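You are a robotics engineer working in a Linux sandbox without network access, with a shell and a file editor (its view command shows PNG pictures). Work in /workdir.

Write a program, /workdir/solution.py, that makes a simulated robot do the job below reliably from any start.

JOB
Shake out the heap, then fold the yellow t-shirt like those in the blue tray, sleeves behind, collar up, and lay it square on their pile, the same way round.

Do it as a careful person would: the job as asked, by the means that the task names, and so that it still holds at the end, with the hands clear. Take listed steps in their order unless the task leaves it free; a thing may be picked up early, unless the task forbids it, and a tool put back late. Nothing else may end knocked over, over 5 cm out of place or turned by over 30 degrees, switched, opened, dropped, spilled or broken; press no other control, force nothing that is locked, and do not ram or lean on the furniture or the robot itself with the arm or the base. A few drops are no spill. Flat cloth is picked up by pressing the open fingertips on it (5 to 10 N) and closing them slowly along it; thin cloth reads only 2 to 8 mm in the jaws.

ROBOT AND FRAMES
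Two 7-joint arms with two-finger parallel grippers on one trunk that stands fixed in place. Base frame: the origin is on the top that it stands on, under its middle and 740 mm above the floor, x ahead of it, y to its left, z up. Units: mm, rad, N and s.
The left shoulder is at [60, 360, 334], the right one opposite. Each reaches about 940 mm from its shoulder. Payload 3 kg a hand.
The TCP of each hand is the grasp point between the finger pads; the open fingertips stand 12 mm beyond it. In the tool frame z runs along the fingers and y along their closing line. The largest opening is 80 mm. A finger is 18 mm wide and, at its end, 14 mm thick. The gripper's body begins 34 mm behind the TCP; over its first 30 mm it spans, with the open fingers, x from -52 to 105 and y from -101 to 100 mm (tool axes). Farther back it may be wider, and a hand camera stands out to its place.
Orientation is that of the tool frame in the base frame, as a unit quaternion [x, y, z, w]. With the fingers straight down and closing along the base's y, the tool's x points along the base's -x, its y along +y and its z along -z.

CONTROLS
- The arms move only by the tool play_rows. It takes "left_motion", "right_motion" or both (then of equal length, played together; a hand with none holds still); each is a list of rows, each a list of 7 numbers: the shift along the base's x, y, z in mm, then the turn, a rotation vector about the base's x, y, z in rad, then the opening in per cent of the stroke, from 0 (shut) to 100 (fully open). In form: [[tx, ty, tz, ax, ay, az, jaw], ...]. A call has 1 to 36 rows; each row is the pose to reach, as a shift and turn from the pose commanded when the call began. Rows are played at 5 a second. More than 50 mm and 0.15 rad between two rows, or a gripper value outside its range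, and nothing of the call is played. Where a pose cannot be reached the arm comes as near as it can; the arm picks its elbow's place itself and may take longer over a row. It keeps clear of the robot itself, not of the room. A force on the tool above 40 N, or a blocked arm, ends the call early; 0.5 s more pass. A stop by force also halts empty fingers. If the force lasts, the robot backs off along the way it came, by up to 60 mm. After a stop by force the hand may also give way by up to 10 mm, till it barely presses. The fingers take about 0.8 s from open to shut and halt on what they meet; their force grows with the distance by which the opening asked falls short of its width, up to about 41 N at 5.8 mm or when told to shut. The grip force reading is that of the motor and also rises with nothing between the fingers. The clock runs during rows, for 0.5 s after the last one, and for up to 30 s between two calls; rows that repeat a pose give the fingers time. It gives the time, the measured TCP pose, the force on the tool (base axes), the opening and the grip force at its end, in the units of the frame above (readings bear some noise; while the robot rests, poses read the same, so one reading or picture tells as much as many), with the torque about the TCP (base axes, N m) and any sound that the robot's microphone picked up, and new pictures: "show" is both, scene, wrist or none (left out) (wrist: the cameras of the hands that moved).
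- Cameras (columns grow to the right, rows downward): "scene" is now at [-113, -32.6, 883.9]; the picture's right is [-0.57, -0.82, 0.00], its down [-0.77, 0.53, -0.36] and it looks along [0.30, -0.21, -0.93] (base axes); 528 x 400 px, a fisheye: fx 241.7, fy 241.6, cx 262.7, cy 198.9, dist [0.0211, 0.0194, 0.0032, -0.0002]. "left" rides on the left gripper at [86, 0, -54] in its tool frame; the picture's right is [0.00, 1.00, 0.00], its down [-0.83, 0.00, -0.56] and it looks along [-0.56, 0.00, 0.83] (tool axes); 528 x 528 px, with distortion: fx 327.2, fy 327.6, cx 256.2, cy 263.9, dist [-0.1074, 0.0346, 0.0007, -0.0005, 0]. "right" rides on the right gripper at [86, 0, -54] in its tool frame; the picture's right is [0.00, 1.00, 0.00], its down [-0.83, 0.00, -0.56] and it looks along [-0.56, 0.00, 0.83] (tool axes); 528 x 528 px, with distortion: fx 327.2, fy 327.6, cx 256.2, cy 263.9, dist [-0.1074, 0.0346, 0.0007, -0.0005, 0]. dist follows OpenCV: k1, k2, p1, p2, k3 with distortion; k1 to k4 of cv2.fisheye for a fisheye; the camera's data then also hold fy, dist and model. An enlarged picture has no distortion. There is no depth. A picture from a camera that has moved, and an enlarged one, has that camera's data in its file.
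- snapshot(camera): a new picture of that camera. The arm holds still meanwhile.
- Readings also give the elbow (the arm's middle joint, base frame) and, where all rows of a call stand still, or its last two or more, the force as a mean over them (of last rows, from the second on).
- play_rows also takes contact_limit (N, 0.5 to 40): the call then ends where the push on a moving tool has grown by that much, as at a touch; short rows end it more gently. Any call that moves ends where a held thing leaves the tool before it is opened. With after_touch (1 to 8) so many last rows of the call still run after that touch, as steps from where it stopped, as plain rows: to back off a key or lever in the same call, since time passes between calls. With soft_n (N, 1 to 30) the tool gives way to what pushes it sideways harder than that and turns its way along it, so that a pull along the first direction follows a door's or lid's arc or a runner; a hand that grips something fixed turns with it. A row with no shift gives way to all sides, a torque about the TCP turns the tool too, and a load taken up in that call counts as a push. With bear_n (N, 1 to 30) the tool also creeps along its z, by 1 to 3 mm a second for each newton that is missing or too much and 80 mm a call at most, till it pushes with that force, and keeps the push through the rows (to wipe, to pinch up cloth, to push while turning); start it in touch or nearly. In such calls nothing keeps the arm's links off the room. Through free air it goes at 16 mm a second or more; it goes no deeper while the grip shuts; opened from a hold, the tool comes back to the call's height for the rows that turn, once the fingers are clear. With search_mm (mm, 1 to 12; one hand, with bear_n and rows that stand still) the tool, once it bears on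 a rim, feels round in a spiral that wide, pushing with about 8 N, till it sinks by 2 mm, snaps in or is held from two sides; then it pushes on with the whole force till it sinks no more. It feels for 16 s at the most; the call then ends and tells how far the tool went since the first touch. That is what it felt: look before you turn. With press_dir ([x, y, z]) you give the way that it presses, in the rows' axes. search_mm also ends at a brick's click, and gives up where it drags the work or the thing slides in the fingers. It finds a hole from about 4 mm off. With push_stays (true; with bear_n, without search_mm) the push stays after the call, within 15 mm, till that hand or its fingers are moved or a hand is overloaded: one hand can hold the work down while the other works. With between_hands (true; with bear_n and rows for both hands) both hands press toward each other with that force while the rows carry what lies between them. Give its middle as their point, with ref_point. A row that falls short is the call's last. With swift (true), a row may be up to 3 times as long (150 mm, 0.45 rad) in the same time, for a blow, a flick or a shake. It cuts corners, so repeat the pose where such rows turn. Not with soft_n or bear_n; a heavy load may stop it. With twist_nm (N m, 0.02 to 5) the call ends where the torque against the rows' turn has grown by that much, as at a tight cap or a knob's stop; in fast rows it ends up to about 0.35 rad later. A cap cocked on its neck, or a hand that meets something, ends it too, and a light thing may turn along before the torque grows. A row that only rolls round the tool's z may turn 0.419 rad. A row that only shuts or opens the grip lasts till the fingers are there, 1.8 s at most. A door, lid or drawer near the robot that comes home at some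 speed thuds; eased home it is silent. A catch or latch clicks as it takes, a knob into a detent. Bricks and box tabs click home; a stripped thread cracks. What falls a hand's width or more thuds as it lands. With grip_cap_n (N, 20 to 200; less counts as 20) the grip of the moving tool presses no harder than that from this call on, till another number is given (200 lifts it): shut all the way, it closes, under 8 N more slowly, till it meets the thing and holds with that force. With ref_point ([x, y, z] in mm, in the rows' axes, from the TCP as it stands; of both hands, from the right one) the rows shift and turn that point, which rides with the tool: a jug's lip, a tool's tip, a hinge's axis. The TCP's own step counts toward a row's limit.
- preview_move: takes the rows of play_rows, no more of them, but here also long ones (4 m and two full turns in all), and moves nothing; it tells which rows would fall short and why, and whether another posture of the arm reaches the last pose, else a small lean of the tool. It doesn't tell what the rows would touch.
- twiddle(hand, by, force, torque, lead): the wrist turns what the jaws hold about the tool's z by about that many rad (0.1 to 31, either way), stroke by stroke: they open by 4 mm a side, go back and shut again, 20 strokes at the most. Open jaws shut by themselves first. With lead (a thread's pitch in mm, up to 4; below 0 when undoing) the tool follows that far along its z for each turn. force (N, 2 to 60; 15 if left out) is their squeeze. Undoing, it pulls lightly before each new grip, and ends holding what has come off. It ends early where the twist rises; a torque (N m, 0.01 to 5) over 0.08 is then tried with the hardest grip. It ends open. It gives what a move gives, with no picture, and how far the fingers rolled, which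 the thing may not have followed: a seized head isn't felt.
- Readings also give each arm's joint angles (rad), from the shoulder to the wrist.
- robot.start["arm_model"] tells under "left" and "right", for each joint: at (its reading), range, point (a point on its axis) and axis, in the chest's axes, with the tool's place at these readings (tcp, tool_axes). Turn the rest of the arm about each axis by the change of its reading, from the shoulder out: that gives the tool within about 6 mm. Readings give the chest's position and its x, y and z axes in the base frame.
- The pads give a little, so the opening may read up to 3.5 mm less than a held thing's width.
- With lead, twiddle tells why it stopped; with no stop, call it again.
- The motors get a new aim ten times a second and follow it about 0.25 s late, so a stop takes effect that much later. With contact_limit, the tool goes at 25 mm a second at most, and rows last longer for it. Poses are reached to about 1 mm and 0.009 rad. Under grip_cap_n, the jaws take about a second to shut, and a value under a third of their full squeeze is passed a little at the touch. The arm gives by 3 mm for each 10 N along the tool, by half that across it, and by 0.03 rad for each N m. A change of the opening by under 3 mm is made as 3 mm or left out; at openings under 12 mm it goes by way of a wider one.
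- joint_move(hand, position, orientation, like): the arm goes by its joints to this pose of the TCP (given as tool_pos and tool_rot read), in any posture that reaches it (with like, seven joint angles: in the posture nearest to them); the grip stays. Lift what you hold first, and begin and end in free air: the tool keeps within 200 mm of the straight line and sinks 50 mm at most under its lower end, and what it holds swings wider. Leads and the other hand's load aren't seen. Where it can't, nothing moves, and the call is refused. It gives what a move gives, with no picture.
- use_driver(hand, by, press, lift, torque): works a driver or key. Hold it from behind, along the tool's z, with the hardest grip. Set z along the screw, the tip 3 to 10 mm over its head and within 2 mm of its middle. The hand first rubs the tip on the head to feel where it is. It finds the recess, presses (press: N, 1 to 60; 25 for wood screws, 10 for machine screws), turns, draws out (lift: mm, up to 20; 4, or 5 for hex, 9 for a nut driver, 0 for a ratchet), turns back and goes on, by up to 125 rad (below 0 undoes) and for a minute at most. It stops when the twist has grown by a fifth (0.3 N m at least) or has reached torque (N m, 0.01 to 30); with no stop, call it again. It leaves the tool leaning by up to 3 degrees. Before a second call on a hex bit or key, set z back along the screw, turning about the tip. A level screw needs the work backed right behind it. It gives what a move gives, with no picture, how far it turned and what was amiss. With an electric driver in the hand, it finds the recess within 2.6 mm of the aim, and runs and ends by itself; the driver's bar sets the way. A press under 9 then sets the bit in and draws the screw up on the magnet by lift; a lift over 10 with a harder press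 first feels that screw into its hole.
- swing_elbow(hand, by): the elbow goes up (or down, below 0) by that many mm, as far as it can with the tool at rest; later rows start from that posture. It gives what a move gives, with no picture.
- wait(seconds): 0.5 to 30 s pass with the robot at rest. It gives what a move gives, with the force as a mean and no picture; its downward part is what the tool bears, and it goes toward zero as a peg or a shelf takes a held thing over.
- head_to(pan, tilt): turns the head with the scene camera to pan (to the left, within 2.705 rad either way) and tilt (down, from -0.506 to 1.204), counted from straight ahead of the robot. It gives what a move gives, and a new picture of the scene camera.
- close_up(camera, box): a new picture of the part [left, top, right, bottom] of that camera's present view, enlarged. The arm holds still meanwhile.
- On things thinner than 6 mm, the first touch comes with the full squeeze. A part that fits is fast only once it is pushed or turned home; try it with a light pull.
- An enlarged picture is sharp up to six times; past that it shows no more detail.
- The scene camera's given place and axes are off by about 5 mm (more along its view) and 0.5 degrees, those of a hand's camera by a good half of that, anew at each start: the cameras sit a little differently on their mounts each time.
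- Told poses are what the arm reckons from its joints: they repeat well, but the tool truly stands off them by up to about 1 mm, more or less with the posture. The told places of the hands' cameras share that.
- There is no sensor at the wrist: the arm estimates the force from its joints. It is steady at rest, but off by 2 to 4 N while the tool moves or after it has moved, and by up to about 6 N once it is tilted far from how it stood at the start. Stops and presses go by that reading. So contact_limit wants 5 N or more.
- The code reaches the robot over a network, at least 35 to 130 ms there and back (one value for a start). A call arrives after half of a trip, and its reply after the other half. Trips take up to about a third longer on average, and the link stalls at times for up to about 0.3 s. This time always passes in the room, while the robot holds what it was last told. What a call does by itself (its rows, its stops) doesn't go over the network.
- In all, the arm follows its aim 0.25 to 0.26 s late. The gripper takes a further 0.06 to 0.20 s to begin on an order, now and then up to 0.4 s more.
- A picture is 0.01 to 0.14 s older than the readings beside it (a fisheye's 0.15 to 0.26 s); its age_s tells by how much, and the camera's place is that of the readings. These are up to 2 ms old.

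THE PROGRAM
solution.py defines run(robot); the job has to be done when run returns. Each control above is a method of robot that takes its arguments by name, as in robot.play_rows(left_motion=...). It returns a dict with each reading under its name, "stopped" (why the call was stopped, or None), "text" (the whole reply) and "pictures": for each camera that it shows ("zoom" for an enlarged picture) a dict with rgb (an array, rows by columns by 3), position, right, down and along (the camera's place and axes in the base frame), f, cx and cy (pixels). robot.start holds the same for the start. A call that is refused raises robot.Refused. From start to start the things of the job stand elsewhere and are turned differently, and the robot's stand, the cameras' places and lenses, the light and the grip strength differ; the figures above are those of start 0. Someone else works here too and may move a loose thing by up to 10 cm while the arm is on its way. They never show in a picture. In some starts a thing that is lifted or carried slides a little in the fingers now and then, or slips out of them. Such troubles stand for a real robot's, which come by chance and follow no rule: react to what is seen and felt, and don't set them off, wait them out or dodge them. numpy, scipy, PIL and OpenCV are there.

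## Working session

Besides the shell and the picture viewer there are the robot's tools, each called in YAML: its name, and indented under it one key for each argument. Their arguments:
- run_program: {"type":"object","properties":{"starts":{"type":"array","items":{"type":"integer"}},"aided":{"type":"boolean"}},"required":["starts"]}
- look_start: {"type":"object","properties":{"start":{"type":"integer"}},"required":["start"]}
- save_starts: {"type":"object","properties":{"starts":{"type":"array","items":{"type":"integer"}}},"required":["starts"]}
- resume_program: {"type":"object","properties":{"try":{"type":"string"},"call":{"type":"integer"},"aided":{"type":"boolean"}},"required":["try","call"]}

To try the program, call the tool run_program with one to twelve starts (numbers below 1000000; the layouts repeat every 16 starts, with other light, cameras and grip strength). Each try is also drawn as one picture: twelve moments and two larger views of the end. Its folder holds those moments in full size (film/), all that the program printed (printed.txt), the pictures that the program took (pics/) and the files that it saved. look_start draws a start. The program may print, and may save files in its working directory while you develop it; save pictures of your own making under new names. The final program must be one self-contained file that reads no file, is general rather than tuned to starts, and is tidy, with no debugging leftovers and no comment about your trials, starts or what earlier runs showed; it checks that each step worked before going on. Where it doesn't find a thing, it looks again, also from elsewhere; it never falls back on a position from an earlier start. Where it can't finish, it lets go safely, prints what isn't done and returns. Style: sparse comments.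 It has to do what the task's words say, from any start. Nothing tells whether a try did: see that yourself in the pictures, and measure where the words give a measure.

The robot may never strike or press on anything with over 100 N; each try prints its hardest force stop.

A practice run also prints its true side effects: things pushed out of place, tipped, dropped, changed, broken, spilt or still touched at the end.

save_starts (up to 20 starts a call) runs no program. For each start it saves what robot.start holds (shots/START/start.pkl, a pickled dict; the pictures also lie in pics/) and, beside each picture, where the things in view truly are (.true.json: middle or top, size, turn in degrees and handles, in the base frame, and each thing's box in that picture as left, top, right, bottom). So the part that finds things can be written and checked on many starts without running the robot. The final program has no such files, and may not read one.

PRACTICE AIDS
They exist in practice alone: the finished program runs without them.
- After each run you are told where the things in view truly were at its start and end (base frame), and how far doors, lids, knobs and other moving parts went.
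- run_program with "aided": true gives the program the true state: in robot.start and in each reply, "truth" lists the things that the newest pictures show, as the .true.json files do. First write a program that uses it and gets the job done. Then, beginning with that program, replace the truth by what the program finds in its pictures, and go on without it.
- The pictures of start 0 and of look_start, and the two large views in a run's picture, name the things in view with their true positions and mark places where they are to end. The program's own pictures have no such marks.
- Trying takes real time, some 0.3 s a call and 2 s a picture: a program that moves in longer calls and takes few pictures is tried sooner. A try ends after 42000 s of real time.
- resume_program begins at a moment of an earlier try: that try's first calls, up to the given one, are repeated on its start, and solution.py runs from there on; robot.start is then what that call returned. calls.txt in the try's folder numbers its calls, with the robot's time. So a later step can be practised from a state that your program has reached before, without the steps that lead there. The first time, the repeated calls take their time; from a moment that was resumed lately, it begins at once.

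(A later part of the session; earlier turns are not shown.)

```bash
cd /workdir; sed -n 1,420p src/c_job.py
```

```text
HOLD = np.array([540.0, 0.0, 505.0])
OPEN_AREA = 100000.0
MOTIF_AT = -160.0
SLIDES = (0, 30, 60, 90, 120)  # how far the strip may be drawn along before it is folded across
CORNER, BITE = 20.0, 48.0  # a folded shirt is gripped this far in from its sides and from its fold
TAKING, LAYING = ((-150, 0), (-50, 190)), ((125, 190), (-115, 60))  # where along it, and how high, the hands then work
SLIDING, PARKING, CRAMPED = 1000.0, 4000.0, 60000.0  # costs of extra moves, and of a top that is too small
TIME_LIMIT, LATEST = 1300.0, {"askew": 850.0, "loose": 1080.0}  # seconds; a new beginning needs time to be finished
P = {}  #DEV


def lattice(first, turns, step):
    """That frame, followed by frames all over the top that are turned from it by these angles."""
    x, y, turn = (g.ravel() for g in np.meshgrid(np.arange(200.0, 720, step), np.arange(-400.0, 401, step), turns))
    return Frame(np.vstack([first.origin, np.c_[x, y]]), first.angle + np.r_[0, turn])


def two_hand_cost(poses):
    """The cost of some (point, point, height) in a row, whichever hand takes which point."""
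    return np.minimum(sum(pair_cost(a, b, z) for a, b, z in poses), sum(pair_cost(b, a, z) for a, b, z in poses))


def corner_cost(frame, side, stations):
    """The cost of holding a folded shirt by its corners, the left hand at that side of it."""
    return sum(pair_cost(frame.world(70 * side, v), frame.world(-70 * side, v), z) for v, z in stations)


def unlike_best(frames, cost, count):
    """The indices of the cheapest frames, leaving out those very like a cheaper one."""
    cost, best = cost.copy(), []
    for _ in range(count):
        best.append(np.argmin(cost))
        offsets = np.c_[frames.origin - frames.origin[best[-1]], 150 * (frames.along - frames.along[best[-1]])]
        cost[np.linalg.norm(offsets, axis=1) < 55] = np.inf
    return best


def rank_places(table, outline, half, drag, way, *later):
    """Places to lay the shirt down, the best first, as (cost, frame headed the way of the drag, side of the left hand).

    The outline, given in that frame with the left hand at +u, has to be on the free top. The drag goes away from
    the robot (way 1), towards it or either way. Later steps add their costs, each to the best places so far.
    """
    grids = np.meshgrid(np.arange(100.0, 720, 20), np.arange(-340.0, 341, 20), np.arange(-90.0, 91, 10), way or (1, -1))
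    x, y, angle, way = (g.ravel() for g in grids)
    frames, sides = Frame(np.c_[x, y], angle + 90 - 90 * way), -way[:, None]
    cost = 0.002 * np.sum((frames.world(0, -200) - [420, 0])**2, 1) + 0.12 * angle**2
    for u, v, weight in outline:
        points = frames.world(u * sides, v)
        cost += weight * lack(table.room(points), 25) + 6 * min(weight, 1) * lack(table.inside(points), -15)
        cost += 60 * min(weight, 0.4) * lack(table.from_tray(points), 20)
    starts, ends = ([frames.world(u * sides, v) for u in (half, -half)] for v in (-drag, 0))
    cost += pair_cost(*starts, 200) + pair_cost(*ends)
    cost += sum(10 * lack(table.inside(end), 10) + 2 * table.crowding(end) for end in ends)
    for step, count in zip(later, (6000, 300)):
        keep = np.argsort(cost)[:count]
        frames, sides, cost = frames[keep], sides[keep], cost[keep] + step(frames[keep], sides[keep])
    note("place", [(int(cost[k]), *frames.origin[k].astype(int).tolist(), int(wrap(frames.angle[k]))) for k in unlike_best(frames, cost, 2)])  #DEV
    return [(cost[k], frames[k], sides[k, 0]) for k in unlike_best(frames, cost, 10)]


def next_grip_cost(table, *pairs):
    """For rank_places: the cost of next pinching these pairs of points."""
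    def cost(frames, sides):
        points = [[frames.world(u * sides, v) for u, v in pair] for pair in pairs]
        return sum(two_hand_cost([(a, b, 0)]) + table.crowding(a) + table.crowding(b) for a, b in points)
    return cost


def side_fold_cost(table, shirts):
    """How awkward it is to fold both sides of shirts that lie so."""
    cost = 0
    for s in (1, -1):
        poses = [(shirts.world(s * u, -120), shirts.world(s * w, -400), 0) for u, w in ((215, 135), (-25, 55))]
        cost += 0.6 * two_hand_cost(poses) + sum(map(table.crowding, poses[0][:2]))
    return cost


def cross_fold_cost(table, shirts, slide):
    """How awkward it is to fold strips across, after drawing them along that far."""
    stations = ((-15, 30), (slide - 15, 0), (slide - 230, 150), (slide - 445, 50))
    crowding = sum(table.crowding(shirts.world(u, v)) for u in (-70, 70) for v in (slide - 15, slide - 445))
    overhang = sum(10 * lack(table.inside(shirts.world(u, slide - 470)), 0) for u in (-60, 60))
    return 3 * slide + crowding + overhang + np.minimum(*(corner_cost(shirts, side, stations) for side in (1, -1)))


def parcel_from(shirts, slide):
    return Frame(shirts.world(0, slide - 340), shirts.angle + 180)


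def folding_places(table, half, held_at, way, docks=None):
    """Places to lay the shirt, held that far along it, so that it can be folded and, given the docks, stacked."""
    by_hem = held_at < -SHIRT_LENGTH / 2
    depth = -held_at if by_hem else SHIRT_LENGTH + held_at
    outline = [(s * u, held_at - v if by_hem else v - held_at, weight) for s in (1, -1) for u, v, weight in
               ((0, 0, 0.2), (60, 10, 3), (130, -40, 0.7), (195, -68, 0.5), (250, -105, 1.3), (205, -188, 1), (160, -250, 0.4),
                (160, -310, 0.4), (160, -370, 0.4), (170, -426, 2.8), (115, -426, 0.4), (60, -426, 0.4), (0, -426, 0.2))]
    outline += [(s * 100, -depth - 35, 0.04) for s in (1, -1)]

    def shirts(frames):
        return Frame(frames.world(0, held_at if by_hem else -held_at), frames.angle + 180 * by_hem)

    def cross_folds(frames):
        return np.array([cross_fold_cost(table, shirts(frames), slide) for slide in SLIDES[::2]])

    def folding(frames, _):
        return side_fold_cost(table, shirts(frames)) + cross_folds(frames).min(0)

    def stacking(frames, _):
        folds = cross_folds(frames)
        return np.min(folds + [docks.stacking_cost(parcel_from(shirts(frames), slide)) for slide in SLIDES[::2]], 0) - folds.min(0)

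    return rank_places(table, outline, half, depth + 37, way, *[folding, stacking][:1 + bool(docks)]), depth


def rim_grips(tray, size, goal):
    """(cost, hand, frames on the way) for sliding the tray by its rim, at the corners where the pile leaves room."""
    options = []
    for hand, side, (inward, ahead) in product(HANDS, (1, -1), ((24, 1.5), (1.5, 24))):
        corner = tray.world(side * (size[0] / 2 - inward), ahead - size[1] / 2)
        grip = Frame(corner, tray.angle + (180 if ahead > inward else -90 * side))
        way = [tray.carried(grip, tray.towards(goal, share)) for share in np.linspace(0, 1, 9)]
        spots, wrists = (np.array([f.world(0, lean) for f in way]) for lean in (0, 103))
        twist = np.array([f.angle for f in way]) - easy_yaw(hand, wrists)
        turns = 360 * np.round((twist.max(0) + twist.min(0)) / 720)
        cost = reach_cost(hand, wrists) + lack(radius(hand, spots), 300) + 3 * lack(-np.abs(twist - turns), -135)
        options.append((cost.max(0), hand, [Frame(f.origin, f.angle - turns) for f in way]))
    return options


def border(parcels):
    return np.array([parcels.world(u, v) for u, v in resample(np.array([(-95, -115), (95, -115), (95, 115), (-95, 115.0)]), 52)[0]])


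def slide_cost(table, tray, size, goals):
    """How awkward it is to slide the tray to each of these places."""
    cost = np.min([cost for cost, _, _ in rim_grips(tray, size, goals)], 0) + 3 * lack(table.inside(goals.origin), 90)
    for pose in (tray.towards(goals, share) for share in np.linspace(0.125, 1, 8)):
        cost += 5 * lack(np.maximum(table.inside(pose.origin), -tray.gap(pose.origin, size)), 20)
        cost += sum(5 * lack(pose.gap(foot, size), 125) for foot in SHOULDER.values()) + 5 * lack(pose.gap(POST, size), 90)
    return cost + SLIDING + np.linalg.norm(goals.origin - tray.origin, axis=1) + 6 * np.abs(goals.angle - tray.angle)


class Docks:
    """Places of the tray, its present one first, at which both hands reach over the pile."""

    def __init__(self, table, tray, size):
        self.tray, self.size = tray, size
        frames = lattice(tray, np.arange(-150, 151, 15), 30)
        kept = []
        for side in (1, -1):
            cost = corner_cost(frames, side, LAYING)
            near = np.r_[0, 1 + np.argsort((cost + 3 * lack(table.inside(frames.origin), 90))[1:])[:2000]]
            cost = cost[near] + np.r_[0, slide_cost(table, tray, size, frames[near[1:]])]
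            kept += [(near[k], side, cost[k]) for k in np.r_[0, 1 + np.argsort(cost[1:])[:120]]]
        index, self.sides, self.costs = map(np.array, zip(*kept))
        self.frames, self.moved = frames[index], index > 0

    def costs_for(self, parcels):
        """For each dock and each folded shirt, how awkward it is to bring them together."""
        docks, side = self.frames[:, None, None], self.sides[:, None]
        gap = np.min([self.tray.towards(docks, share).gap(border(parcels), self.size).min(1) for share in (0.5, 0.8, 1)], 0)
        hands = np.array([parcels.world(u, v) for u in (-70, 70) for v in (-130, -90)])
        taking = np.where(side > 0, *(corner_cost(parcels, s, TAKING) for s in (1, -1)))
        turn = wrap(parcels.angle + 90 + 90 * side) - wrap(self.frames.angle[:, None] + 90 + 90 * side)
        return (self.costs[:, None] + taking + 8 * np.abs(turn) + 1.5 * lack(docks.gap(hands, self.size).min(1), 100)
                + 8 * lack(gap, 30) * self.moved[:, None])

    def stacking_cost(self, parcels):
        """The cost of stacking folded shirts, from where they lie or by way of another place."""
        taking = np.minimum(*(corner_cost(parcels, side, TAKING) for side in (1, -1)))
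        return np.minimum(self.costs_for(parcels).min(0), taking + self.costs.min() + 2 * PARKING)


def parking_places(table, docks, parcel):
    """Places at which the folded shirt could wait for the tray, with the whole cost of stacking it from there."""
    parks = lattice(parcel, np.arange(-90, 91, 15), 30)
    cost = PARKING + 2 * lack(table.room(border(parks)).min(0), 15) + 15 * np.abs(parks.angle - parcel.angle)
    cost += sum(table.crowding(parks.world(u, -115)) + 10 * lack(table.inside(parks.world(u, -135)), 20) for u in (-80, 80))
    cost += np.min([corner_cost(parcel, s, TAKING) + corner_cost(parks, s, LAYING) for s in (1, -1)], 0)
    keep = np.argsort(cost + np.minimum(*(corner_cost(parks, s, TAKING) for s in (1, -1))))[:1000]
    parks, cost = parks[keep], cost[keep] + docks.costs_for(parks[keep]).min(0)
    return [(cost[k], parks[k]) for k in unlike_best(parks, cost, 4)]


def way_aside(table, tray, size):
    """Stages by which the tray leaves the middle of the top: out to the far edge, and along it up to the robot's foot."""
    outward, offset = table.far_edge
    edge = Frame(tray.origin + (offset - 90 - tray.origin @ outward) * outward, tray.angle)
    stops = Frame(edge.origin - np.arange(0.0, 600, 5)[:, None] * table.seam.along, np.full(120, tray.angle))
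    clear = np.min([stops.gap(foot, size) for foot in (POST, *SHOULDER.values())], 0) > 125
    goal = stops[np.cumprod(clear).sum() - 1]
    return [edge, edge.towards(goal, 0.65), goal]


def alike(frame, other, slack):
    return np.linalg.norm(frame.origin - other.origin) < slack and abs(wrap(frame.angle - other.angle)) < slack / 3


def share_out(a, b):
    """Which hand takes which of two points."""
    return dict(zip(HANDS, (a, b) if pair_cost(a, b) <= pair_cost(b, a) else (b, a)))


def stretched(half):
    """The way to the poses in which the hands hold the shirt out, that far to either side."""
    return {hand: [at(HOLD + [0, half * SIDE[hand], 0], (-90 * SIDE[hand], -10, 0)), at()] for hand in HANDS}


def crossing(rays):
    """The point nearest to several (start, direction) rays."""
    sums = [np.eye(3) - np.outer(along, along) for _, along in rays]
    return np.linalg.solve(sum(sums), sum(m @ start for m, (start, _) in zip(sums, rays)))


def ray_to(picture, point):
    start = np.asarray(picture["position"], float)
    return start, unit(point - start)


class Job:
    def __init__(self, robot):
        self.arms = Arms(robot)
        self.scene = self.table = self.pile = self.pile_size = self.eye = None
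        self.tray = self.tray_size = self.home = None
        self.aside, self.slid, self.failed = [], False, []
        self.pile_top = 36.0
        self.shirt_at = self.frame = self.porthole = None
        self.stage, self.lays = "loose", []
        self.relays = self.refolds = self.misses = self.shifts = self.stackings = 0

    # Looking

    def waiting(self, hand):
        return at((520, 400 * SIDE[hand], 380), (-30 * SIDE[hand], 0, 0))

    def stand_by(self):
        self.arms.travel({hand: self.waiting(hand) for hand in HANDS})

    def go_to_start(self, paths, afresh):
        """Bring the empty hands to the start of some paths; tells how far they would fall short from there on."""
        arms, start = self.arms, {hand: path[:1] for hand, path in paths.items()}
        if afresh:
            self.stand_by()
        with suppress(Setback):
            if arms.shortfall(start if afresh else paths) <= NEARLY * afresh:
                arms.move(start, slack=NEARLY)
                arms.untwist()
                return arms.shortfall(paths)
        return np.inf

    def get_set(self, choices, slack=0.0):
        """Go to the start of the first (paths, ...) that the arms can follow, or else of the best within the slack."""
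        least, best = np.inf, None
        for afresh, choice in [*product([False], choices), *product([True], choices[:4])]:
            miss = self.go_to_start(choice[0], afresh)
            if not miss:
                note("set", [c is choice for c in choices].index(True), "of", len(choices), afresh)  #DEV
                return choice
            if miss < least:
                least, best = miss, choice
        note("set NONE of", len(choices), "least", least, "slack", slack)  #DEV
        return best if least < slack and self.go_to_start(best[0], True) < 1.3 * slack else None

    def look_down(self, centre, height, hands=HANDS, back=60.0):
        """A picture from a hand camera above a place, about that far nearer to the arm's foot."""
        choices = []
        for hand, facing, behind in product(hands, (1, -1), np.arange(-200.0, 360, 20)):
            yaw = azimuth(hand, centre) - 90 * (1 - facing) * SIDE[hand]
            turn = vec(yaw, min(22 - np.degrees(np.arctan2(behind, height)), 35), 0)
            place = vec(centre - behind * direction(yaw), height) - rotation(turn).apply([86, 0, -54])
            strain = wrist_strain(hand, place, -facing * turn[1]) + max(330 - radius(hand, place), 0) - 3 * facing
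            strain += 0.1 * abs(facing * behind - back) + 0.02 * abs(radius(hand, centre) - 480)
            choices.append((strain, hand, place, turn))
        _, hand, place, turn = min(choices, key=lambda c: c[0])
        self.arms.travel({hand: at(place, turn), OTHER[hand]: self.waiting(OTHER[hand])})
        return self.arms.picture(hand)

    def overview(self, attempt=0):
        """A picture of the whole top; later attempts take it with the head and the arms elsewhere."""
        aside = (400, 400, 140)[attempt % 3]
        self.arms.travel({h: at((520, aside * SIDE[h], 380), (-30 * SIDE[h], 0, 0)) for h in HANDS})
        self.scene = self.arms.call("head_to", pan=(0.0, 0.6, -0.6, 0.3)[attempt % 4], tilt=0.95)["pictures"]["scene"]
        return self.scene

    def top_view(self):
        return View.level(self.overview(), (450, 0), (650, 950), z=0, res=4)

    def survey(self):
        pile = self.seek_pile()
        height = self.motif_height(pile)
        note("top", height)  #DEV
        if height is None or not 10 < height < 150:
            raise Setback("the pile could not be measured")
        self.pile_top = height
        self.note_pile(self.pile_in(pile.view.picture, pile.centre) or pile)
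        self.tray, self.tray_size = find_tray(pile, self.pile.angle)
        if np.any(self.tray_size < self.pile_size + 20):
            raise Setback("the tray's rim was not made out")
        self.table = Table(self.top_view(), self.tray, self.tray_size)
        note("edges", self.table.far_edge); keep("scene", self.scene)  #DEV
        self.home, self.shirt_at = self.tray, self.spot_shirt(self.scene)
        if self.table.far_edge and min(folding_places(self.table, 135, -70, way)[0][0][0] for way in (1, -1)) > CRAMPED:
            self.table.open_annex()
            self.aside = way_aside(self.table, self.tray, self.tray_size)
            note("ASIDE", [f.origin.round() for f in self.aside])  #DEV

    def pile_in(self, picture, centre):
        keep("pile", picture)  #DEV
        piles = find_piles(View.level(picture, centre, (320, 320), self.pile_top - 12, 1.5))
        return piles[0] if piles else None

    def see_pile(self, centre):
        """What lies in the tray, seen whole from above it; None where it is not there."""
        self.eye = min(HANDS, key=lambda h: radius(h, centre))
        for _ in range(3):
            pile = self.pile_in(self.look_down(centre, 430, [self.eye], 0), centre)
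            if pile is None or pile.whole and np.linalg.norm(pile.centre - centre) < 45:
                break
            centre = pile.centre
        return pile

    def seek_pile(self):
        """What lies in the tray, looked for where it last was and then all over the top."""
        pile = self.tray and self.see_pile(self.tray.origin)
        for attempt in range(self.misses, self.misses + 6):
            if not pile:
                piles = find_piles(View.level(self.overview(attempt), (450, 0), (650, 1000), z=24, res=4))
                pile = piles and self.see_pile(piles[0].centre)
        if not pile:
            raise Setback("the tray with the pile was not found")
        return pile

    def motif_height(self, pile):
        """The height of the motif on a pile just seen, from a second view a step aside."""
        arms, hand = self.arms, self.eye
        aside = left_of(direction(arms.aim[hand][3]))
        arms.move({hand: [at(arms.place(hand) - vec(150 * aside * np.sign(aside[1] * arms.place(hand)[1]), 0)), at()]}, BRISK)
        other = self.pile_in(arms.picture(hand), pile.centre)
        if not (other and other.shows_motif and pile.shows_motif):
            return None
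        rays = [ray_to(p.view.picture, vec(p.porthole(), p.view.origin[2])) for p in (pile, other)]
        point = crossing(rays)
        return point[2] if np.linalg.norm(np.cross(point - rays[0][0], rays[0][1])) < 3 else None

    def note_pile(self, blob):
        """The pile's frame, centred across on the motif of its top shirt, unless other cloth runs into its outline."""
        frame, size = collar_frame(blob)
        aside = frame.local(blob.view.lifted(blob.porthole(), self.pile_top))[0]
        if self.table is None or np.abs(size - self.pile_size).max() < 12:
            self.pile, self.pile_size = Frame(frame.world(np.clip(0.7 * aside, -8, 8), 0), frame.angle), size
        note("pile", self.pile.origin.round(), round(wrap(self.pile.angle)), self.pile_size.round(), round(aside), truth_pile(self.pile))  #DEV

    def place_tray(self, tray):
        self.pile = self.tray.carried(self.pile, tray)
        self.tray = self.table.tray = tray
        if not self.slid:
            self.home = tray

    def follow_tray(self):
        """Look where the tray now stands, and give what lies in it."""
        pile = self.seek_pile()
        tray, size = find_tray(pile, self.tray.angle)
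        note("tray", tray.origin.round(), round(wrap(tray.angle)), size.round(), "moved", self.tray.local(tray.origin).round(), round(tray.angle - self.tray.angle, 1))  #DEV
        if np.all(np.abs(size - self.tray_size) < 18):
            self.place_tray(tray)
        return pile

    def loose_cloths(self, view):
        off_pile = np.min([self.table.from_tray(view.lifted(view.grid(), z)) for z in (RIM, self.pile_top + 40)], 0) > -6
        return [b for b in view.cloths(6000, off_pile) if self.table.room(b.centre) > -130]

    def spot_shirt(self, scene):
        cloths = self.loose_cloths(View.level(scene, (450, 0), (650, 950), z=30, res=4))
        return cloths[0].centre if cloths else None

    def see_shirt(self, height=620.0, z=3.0):
        """The whole shirt as a hand camera sees it from above."""
        followed = False
        for attempt in range(6):
            if self.shirt_at is None:
                self.shirt_at = self.spot_shirt(self.overview(attempt))
            if self.shirt_at is None:
                continue
            view = View.level(self.look_down(self.shirt_at, height), self.shirt_at, (400, 400), z)
            if not followed and np.sum(np.abs(self.table.from_tray(view.points(view.blue)) - 90) < 45) > 120:
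                note("TRAY MOVED?")  #DEV
                self.follow_tray()
                followed = True
            cloths = self.loose_cloths(view)
            self.shirt_at = (cloths[0].outline.min(0) + cloths[0].outline.max(0)) / 2 if cloths else None
            if cloths and (cloths[0].whole or attempt > 1):
                keep("shirt", view.picture)  #DEV
                return cloths[0]
            height = max(height, 620.0)
        raise Setback("the shirt was not found")

    def snagged(self, hand):
        """Whether the hand's camera shows cloth on its open fingers."""
        x, y, z = self.arms.turn(hand).as_matrix().T
        picture = self.arms.call("snapshot", camera=hand)["pictures"][hand]
        view = View(picture, self.arms.place(hand) + 9 * x, [y, z], (-70, -22), (70, 8), 1.0)
        across, along = np.moveaxis(view.grid(), -1, 0)
        finger = np.abs(np.abs(across) - self.arms.gap(hand) / 2 - 5 - 0.55 * np.maximum(-along, 0)) < 3
        note("snag", hand, round(view.yellow[finger].mean(), 2)); keep("snag", view.picture)  #DEV
        return view.yellow[finger].mean() > 0.12

    # Gripping

    def pinch(self, pinch):
        """Take the cloth and tell where; a hand that comes up empty tries again farther in."""
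        arms, grips, empty = self.arms, {}, list(pinch.grips)
        idle = {h: [self.waiting(h)] for h in HANDS if h not in empty}
        for attempt in range(3):
            trial = pinch.again(attempt)
            arms.move({**idle, **{h: trial.approach[h] for h in empty}})
            with suppress(ForceStop):
                arms.move({h: trial.sweep[h] for h in empty}, EASY, bear_n=6, press_dir=[0, 0, -1])
```

```bash
cd /workdir; sed -n 420,760p src/c_job.py
```

```text
                arms.move({h: trial.sweep[h] for h in empty}, EASY, bear_n=6, press_dir=[0, 0, -1])
            for _ in range(3):
                with suppress(ForceStop):
                    arms.move({h: [at(arms.place(h) + 2 * UP, jaw=0), at(arms.place(h) + 7 * UP, rows=2)] for h in empty}, EASY)
                    break
            grips.update({h: trial.grips[h] for h in empty})
            empty = [h for h in grips if not arms.holds(h)]
            note("gaps", [arms.gap(h) for h in grips])  #DEV
            if not empty:
                return grips
            note("MISSED", empty)  #DEV
            arms.move({h: [at(arms.place(h) + 25 * UP)] for h in empty}, EASY)
        raise Setback("the cloth could not be pinched")

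    def check_grip(self, *hands):
        for hand in hands:
            if not self.arms.holds(hand):
                raise Setback(f"the {hand} hand has no cloth")

    def release(self, opening, sweep=None):
        self.arms.move(joined({h: [at(jaw=opening)] for h in HANDS}, leaving({h: self.arms.aim[h][:3] for h in HANDS}, sweep)), EASY)

    def free_fingers(self):
        """Work off any cloth that stayed hooked on a finger."""
        arms = self.arms
        for attempt in range(4):
            hooked = [h for h in HANDS if self.snagged(h)]
            if not hooked:
                return
            note("SNAGGED", hooked)  #DEV
            aside = 45 * direction(100.0 * attempt)
            spots = {h: arms.place(h)[:2] for h in hooked}
            arms.move({h: [at(vec(spot, 45), jaw=8), at(jaw=76, rows=3), at(vec(spot + aside, 150), jaw=20),
                           at(vec(spot - aside, 110)), at(vec(spot, 170), jaw=44), at()] for h, spot in spots.items()}, BRISK)

    def free_yaws(self, hand, place, yaws):
        """Those yaws, each in its usable turn and the best first, that keep the hand off the robot's feet."""
        middle = easy_yaw(hand, place)
        yaws = middle + wrap(np.asarray(yaws, float) - middle)
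        body = balls(np.array([vec(place, 0, yaw, 0, 0) for yaw in yaws]))[:, :5, :2]
        gaps = np.minimum(radius(hand, body) - 190, np.linalg.norm(body - POST, axis=-1) - 125).min(1)
        off = np.abs(yaws - middle)
        cost = 0.2 * off + 4 * np.maximum(off - 135, 0) + 2 * np.maximum(-gaps, 0)
        return yaws[np.argsort(cost)]

    # Shaking out

    def take_up(self, blob, attempt):
        """Take the heap by its top, or a flatter tangle by a corner; gives the hand that holds it."""
        arms = self.arms
        if blob.area < 36000 and attempt == 0:
            hand = self.top_grip(vec(blob.centre, 62), 48)
            arms.move({hand: [at(vec(blob.centre, 62)), at(jaw=0)]}, EASY)
            self.check_grip(hand)
            return hand
        merit = np.linalg.norm(blob.outline - blob.centre, axis=1) - np.sqrt([reach_cost(h, blob.outline) for h in HANDS])
        merit -= 3 * np.maximum(30 - self.table.room(blob.outline), 0) + np.maximum(95 - self.table.from_tray(blob.outline), 0)
        choices = []
        for _ in range(6):
            arm, k = np.unravel_index(np.argmax(merit), merit.shape)
            hand, corner = HANDS[arm], blob.outline[k]
            merit[arm, np.linalg.norm(blob.outline - corner, axis=1) < 70] = -np.inf
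            outward = unit(corner - blob.centre)
            yaw = self.free_yaws(hand, corner, heading(outward) + np.array([90, -90]))[0]
            pinch = Pinch(self.table, {hand: corner}, outward, {hand: yaw}, 40, 0, 4, 9)
            choices.append(({**pinch.then(), OTHER[hand]: [self.waiting(OTHER[hand])]}, pinch))
        choice = self.get_set(choices[attempt % 3 // 2:])
        if choice is None:
            return self.press_up(vec(blob.spot_near(self.table.roomiest("left"), 30), 45), 45)
        return next(iter(self.pinch(choice[1])))

    def top_grip(self, place, opening):
        """Bring the handier hand, opened, over a place."""
        hand = min(HANDS, key=lambda h: reach_cost(h, place[:2]) + abs(radius(h, place) - 480))
        turns = [leaning(hand, place, yaw, place[2] < 50) for yaw in self.free_yaws(hand, place[:2], np.arange(0, 360, 30))[:4]]
        idle = {OTHER[hand]: [self.waiting(OTHER[hand])]}
        if not self.get_set([({hand: [at(place + 90 * UP, turn, opening), at(place)], **idle},) for turn in turns]):
            raise Setback("the shirt is out of reach")
        return hand

    def press_up(self, place, depth):
        """Feel down from a place for cloth that has no edge to take it by, and pinch it up."""
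        arms, hand = self.arms, self.top_grip(place, 50)
        arms.move({hand: [at(place)]}, EASY)
        with suppress(ForceStop):
            arms.move({hand: [at(place - depth * UP)]}, SLOW, contact_limit=5)
        with suppress(ForceStop):
            arms.move({hand: [at(rows=3), at(jaw=8, rows=6)]}, EASY, bear_n=6, press_dir=[0, 0, -1])
        arms.move({hand: [at(arms.place(hand) + 2 * UP, jaw=0), at(arms.place(hand) + 10 * UP, rows=2)]}, EASY)
        self.check_grip(hand)
        return hand

    def hang_place(self, hand):
        """Where that hand holds the shirt up: so far inside the top's edge that it would fall on the top."""
        place = vec(555, 70 * SIDE[hand])
        outward, offset = self.table.far_edge or (np.zeros(2), np.inf)
        return vec(place - np.clip(place @ outward + 110 - offset, 0, 135) * outward, 740)

    def hang_up(self, holder, first=()):
        catcher = OTHER[holder]
        side, hang = SIDE[catcher], self.hang_place(holder)
        ready = at(hang + [115, 245 * side, -400], (-115 * side, -80, 0), 80)
        self.arms.move({holder: [*first, at(hang, (45 * side, -40, 0)), at()],
                        catcher: [*[self.waiting(catcher) for _ in first], ready]}, 90.0)
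        self.check_grip(holder)

    def sight_tip(self, catcher, near):
        """A ray to the cloth just above the lowest tip of the hanging shirt."""
        picture = self.arms.picture(catcher)
        sideways = left_of(unit(near[:2] - np.asarray(picture["position"])[:2]))
        view = View.upright(picture, near, sideways, 200, 120, 620)
        cloths = [b for b in view.cloths(1500) if abs(b.centre[0]) < 130]
        if not cloths:
            raise Setback("the hanging shirt was not seen")
        points = cloths[0].points
        tip = points[np.argmin(points[:, 1])]
        band = points[(np.abs(points[:, 1] - tip[1] - 24) < 5) & (np.abs(points[:, 0] - tip[0]) < 45)]
        spot = view.origin + vec(band[:, 0].mean() if len(band) else tip[0], tip[1] + 24) @ view.axes
        return ray_to(picture, spot), spot

    def catch_tip(self, holder):
        """The free hand takes the lowest tip of the hanging shirt; gives the distance between the grips."""
        arms, catcher = self.arms, OTHER[holder]
        side, hang = SIDE[catcher], self.hang_place(holder)
        for attempt in range(3):
            if attempt:
                arms.move({catcher: [at(arms.place(catcher) + [0, 150 * side, 0], jaw=80)]})
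                self.hang_up(holder)
            first, spot = self.sight_tip(catcher, hang)
            arms.move({catcher: [at((spot[0], hang[1] + 165 * side, spot[2] + 15), (-90 * side, -90, 0))]})
            second, spot = self.sight_tip(catcher, vec(spot[0], hang[1]))
            tip = crossing([first, second])
            tip[:2] = hang[:2] + np.clip(tip[:2] - hang[:2], -90, 90)
            note("tip", tip.round()); peek(self, "hang")  #DEV
            turn = (-90 * side, -102, 0)
            arms.move({catcher: [at(tip + [0, 80 * side, 0], turn), at(tip - [0, 4 * side, 0], rows=3), at(jaw=0)]}, EASY)
            self.check_grip(holder)
            if arms.holds(catcher):
                return np.linalg.norm(arms.place(holder) - arms.place(catcher))
        raise Setback("the lowest tip was not caught")

    def hand_over(self, holder, length):
        catcher = OTHER[holder]
        side, place = SIDE[catcher], self.hang_place(catcher) + [20, 30 * SIDE[catcher], -220]
        self.arms.move({catcher: [at(place, (-70 * side, -55, 0))],
                        holder: [at(place - [0, 0.8 * length * side, 50], (70 * side, -40, 0))]}, 90.0)
        self.check_grip(catcher)
        self.arms.move({holder: [at(jaw=80)]})
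        self.hang_up(catcher)
        return catcher

    def shake_out(self, holder):
        """From corner to corner the shirt hangs open; laid down so, it shows a side or its hem."""
        self.stage, self.shirt_at, self.lays = "loose", None, []
        x, y, _, yaw = self.arms.aim[holder][:4]
        rise = vec(x, y, 250), vec(x, SIDE[holder] * max(SIDE[holder] * y, -120), 500)
        self.hang_up(holder, [at(place, leaning(holder, place, yaw)) for place in rise])
        length = self.catch_tip(holder)
        for _ in range(4):
            holder = self.hand_over(holder, length)
            length = self.catch_tip(holder)
            note("length", round(length))  #DEV
            if length > 412:
                break
        half = length / 2 + 6
        self.hold_out(stretched(half))
        s = SIDE[OTHER[holder]]
        outline = [(half, 0, 1), (-half, 0, 1), (0, -285, 2), (-138 * s, -305, 1), (205 * s, -126, 2), (-70 * s, -340, 0.3)]
        places = rank_places(self.table, outline, half, 340, None, next_grip_cost(self.table, ((-half * s, -10), (-110 * s, -280))))
        self.shirt_at = self.lay(places, half, 300).world(0, -150)

    def hold_out(self, paths):
        self.arms.move(paths, BRISK)
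        self.check_grip(*HANDS)

    def shake(self, along):
        places = {h: self.arms.aim[h][:3] for h in HANDS}
        strokes = ((45, 45), (-40, -15), (45, 45), (-40, -15), (0, 0), (0, 0))
        self.arms.move({h: [at(places[h] + vec(ahead * along, up)) for ahead, up in strokes] for h in HANDS}, 140.0)
        self.check_grip(*HANDS)
        peek(self, "held")  #DEV

    def lay(self, places, half, depth):
        """Shake the hanging shirt and draw it onto the table so that it trails flat behind the hands."""
        choices, marks = [], ((depth + 20, depth + 90), (depth + 40, depth + 35), (depth - 40, depth - 35), (0, 24))
        for _, frame, side in places:
            ends = {h: frame.world(half * side * SIDE[h], 0) for h in HANDS}
            yaws, paths = back_to_back(ends), {h: [] for h in HANDS}
            for hand, (behind, z) in product(HANDS, marks):
                place = vec(ends[hand] - behind * frame.along, z)
                paths[hand].append(at(place, leaning(hand, place, yaws[hand], z < 100, 2 * half)))
            choices.append((paths, frame))
        paths, frame = self.arms.pick(choices, 2 * DETOUR) or choices[0]
        self.arms.move({h: paths[h][:1] for h in HANDS}, BRISK)
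        self.shake(frame.along)
        self.arms.move({h: paths[h][1:] for h in HANDS}, EASY)
        self.check_grip(*HANDS)
        self.release(44)
        self.free_fingers()
        return frame

    def edge_grips(self, blob, part, points):
        """Ways to pinch two points of one edge and hold them out, as (paths, part, pinch, lift); the second keeps low longer."""
        outward = -left_of(unit(points[1] - points[0]))
        if part != "shoulders":
            points = [blob.edge_from(blob.spot_near(corner, 16), outward) for corner in points]
        edges = share_out(*points)
        yaws = back_to_back(edges)
        outward = direction(yaws["left"] + 90) * np.sign(direction(yaws["left"] + 90) @ outward)
        pinch = Pinch(self.table, edges, outward, yaws, thickness=4 if blob.area > OPEN_AREA else 8)

        def lift(grips, share):
            half = np.linalg.norm(grips["left"] - grips["right"]) / 2
            start = Frame((grips["left"] + grips["right"]) / 2 - 60 * outward, yaws["left"] + 90)
            frames = [start] + [start.towards(Frame(HOLD[:2], 0), share)] * (share > 0)
            places = {h: [vec(frame.world(-half * SIDE[h], 0), 230) for frame in frames] for h in HANDS}
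            low = {h: [at(p, leaning(h, p, f.angle - 90 * SIDE[h])) for p, f in zip(places[h], frames)] for h in HANDS}
            return joined(low, stretched(half + 3))

        return [(pinch.then(lift(pinch.grips, share)), part, pinch, partial(lift, share=share)) for share in (0, 0.6)]

    def spread(self, half, held_at):
        """Lay the shirt face down where it can be folded; held_at is the place of the grips along the shirt."""
        chest = HOLD[2] - TIP - abs(MOTIF_AT - held_at)
        picture = self.arms.enlarged(self.scene, vec(HOLD[:2], chest), 200)
        view = View.upright(picture, HOLD, (0, 1), 80, chest - 80, chest + 80)
        facing = np.sum(view.red | view.navy) * view.res**2 > 300
        note("face", int(np.sum(view.red | view.navy) * 4)); _save("face", picture["rgb"][:, :, ::-1])  #DEV
        places, depth = folding_places(self.table, half, held_at, -1 if facing else 1, self.docks())
        self.shirt_at = self.lay(places, half, depth).world(0, SHIRT_LENGTH / 2 - depth)

    def lay_by(self, part, pinch, lift):
        """Held by its shoulders or hem the shirt trails flat; held by a side, it comes to show one of them."""
        self.shirt_at = None
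        self.hold_out(lift(self.pinch(pinch)))
        half = self.arms.aim["left"][1]
        if part != "side":
            return self.spread(half, -70 if part == "shoulders" else 28 - SHIRT_LENGTH)
        outline = [(s * (half + u), v, weight) for s in (1, -1) for u, v, weight in
                   ((20, 20, 2), (60, -150, 1), (30, -310, 2), (0, -420, 0.3))]
        ends = next_grip_cost(self.table, *(((s * half, -10), (s * half, -290)) for s in (1, -1)))
        self.shirt_at = self.lay(rank_places(self.table, outline, half, 440, None, ends), half, 410).world(0, -200)

    def open_up(self, blob):
        """Take the step that brings a loose shirt nearer to lying flat; once it does, begin to fold it."""
        edges = straight_edges(blob) if blob.area > 42000 else []
        fit = ShirtFit.whole(blob, edges) if blob.area > OPEN_AREA else None
        yoke = ShirtFit.yoke(blob)
        note("shirt area", int(blob.area), blob.shows_motif, fit and "match %.2f short %.0f sleeves %.0f" % (fit.match, fit.shortfalls.max(), fit.sleeves), "yoke %.2f/%.2f" % (yoke.match, yoke.yoke_match), ["%.1f/%d" % (c, np.linalg.norm(a - b)) for c, a, b in edges[:2]]); draw("state", blob, fit)  #DEV
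        last = self.lays[-1] if self.lays else None
        if fit and last in ("hem", "shoulders") and not blob.shows_motif and self.misses < 2:
            ease = min(self.relays, 4)
            flat = fit.shortfalls.max() < 13 + 2 * ease and fit.sleeves > 180 - 4 * ease
            clear = self.table.from_tray(fit.frame.world(*np.hsplit(SHIRT[SHIRT_WEIGHTS > 0], 2))).min() > 3
            slack = NEARLY * min(self.relays, 3) / 3
            if flat and clear and self.arms.pick(self.side_folds(fit, -1), slack) and self.fold_side(fit, 1, slack):
                return
            self.relays += 1
        grips = [(2 + cost, "hem", a, b) if cost < (4.5 if fit else 2.0) else (4 + cost, "side", a, b) for cost, a, b in edges]
        if yoke.match > 0.6 and yoke.yoke_match > 0.7:
            grips.append((0, "shoulders", yoke.edge_near(145, -45), yoke.edge_near(-145, -45)))
        repeat = 4 if last == "side" else 12
        grips = [(cost + self.awkwardness(a, b) + repeat * (part == last), part, a, b) for cost, part, a, b in grips]
        grips = sorted((g for g in grips if g[0] < 22), key=lambda g: g[0])[max(self.misses - 1, 0):]
        note("grips", ["%s %.1f" % (g[1], g[0]) for g in grips[:4]])  #DEV
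        stuck = blob.area < 1.05 * OPEN_AREA and (last == "hem" or len(self.lays) > 2)
        if stuck or len(self.lays) > 7:
            grips = [g for g in grips if g[1] == "shoulders" != last and len(self.lays) < 9]
        choice = self.get_set([choice for _, part, *ends in grips[:4] for choice in self.edge_grips(blob, part, ends)])
        if not choice:
            self.shirt_at = None
            return self.shake_out(self.take_up(blob, self.misses + len(self.lays)))
        _, part, pinch, lift = choice
        draw("edge", blob, None, pinch.grips.values())  #DEV
        self.lay_by(part, pinch, lift)
        self.lays.append(part)
        note("laid", part)  #DEV

    def awkwardness(self, a, b):
        points = np.array([a, b])
        crowding = np.maximum(70 - self.table.from_tray(points), 0) / 20 + np.maximum(-self.table.room(points), 0) / 10
        return two_hand_cost([(a, b, 0)]) / 2500 + crowding.sum()

    # Folding

    def folds(self, points, outward, creases, heights, slides, **grip):
        """Ways to fold two edge points over creases that lie that far along outward, ending at those heights.

        The cloth may first be drawn outward by one of the slides, which come with their costs.
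        """
        points, apart = np.array(points), left_of(outward) @ (points[0] - points[1])
        mirrored = points - 2 * (points @ outward - creases)[:, None] * outward

        def arcs(grips, share, yaws, slide):
            paths = {hand: [] for hand in HANDS}
            for hand, k in zip(HANDS, share):
                arm = max(grips[hand] @ outward - creases[k], 15)
                hinge = grips[hand] - (grips[hand] @ outward - creases[k] - slide) * outward
                top = max(0.65 * arm, 26) + TIP + 4
                arc = [(0.75 * arm, 0.7 * top + 5), (0, top), (-0.75 * arm, max(0.7 * top + 5, heights[k] + 3)), (-arm, heights[k])]
                for along, z in [(arm + 8, 45)] * (slide > 0) + arc:
                    place = vec(hinge + along * outward, z)
                    paths[hand].append(at(place, leaning(hand, place, yaws[hand], along > 0 or z < 50, abs(apart)), rows=2))
            return paths

        def effort(choice):
            share, slide = choice
            return slides[slide] + sum(pair_cost(*p[share]) for p in (points, mirrored + slide * outward))

        choices = []
        for share, slide in sorted(product(([0, 1], [1, 0]), slides), key=effort)[:6]:
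            yaws = back_to_back({"left": (share[1] - share[0]) * apart * left_of(outward), "right": np.zeros(2)})
            pinch = Pinch(self.table, dict(zip(HANDS, points[share])), outward, yaws, **grip)
            arc = partial(arcs, share=share, yaws=yaws, slide=slide)
            paths = pinch.then(arc(pinch.grips))
            away = leaving({hand: path[-1][:3] for hand, path in paths.items()}, -25 * outward)
            choices.append((joined(paths, away), pinch, arc, slide))
        note("effort", int(min(map(effort, product(([0, 1], [1, 0]), slides)))), "slide", choices[0][3])  #DEV
        return choices

    def turn_over(self, fold, outward, stage):
        _, pinch, arc, _ = fold
        grips = self.pinch(pinch)
        self.stage = stage
        self.arms.move(arc(grips), EASY)
        self.check_grip(*HANDS)
        self.release(40, -25 * outward)

    def side_folds(self, fit, side):
        frame, blob = fit.frame, fit.blob
        outward = side * frame.across
        points = [blob.edge_from(blob.spot_near(frame.world(side * u, v), 17), outward) for u, v in ((420, -85), (260, -520))]
        draw("side", blob, fit, points) if side < 0 else 0  #DEV
        crease = frame.origin @ outward + self.pile_size[0] / 2
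        return self.folds(points, outward, [crease - 4, crease], [23 if side > 0 else 28, 22], {0: 0})

    def fold_side(self, fit, side, slack):
        """Fold one side with its sleeve over the back, if the hands reach."""
        fold = self.get_set(self.side_folds(fit, side), slack)
        if fold:
            self.frame, self.shirt_at = fit.frame, fit.frame.world(0, -SHIRT_LENGTH / 2)
```

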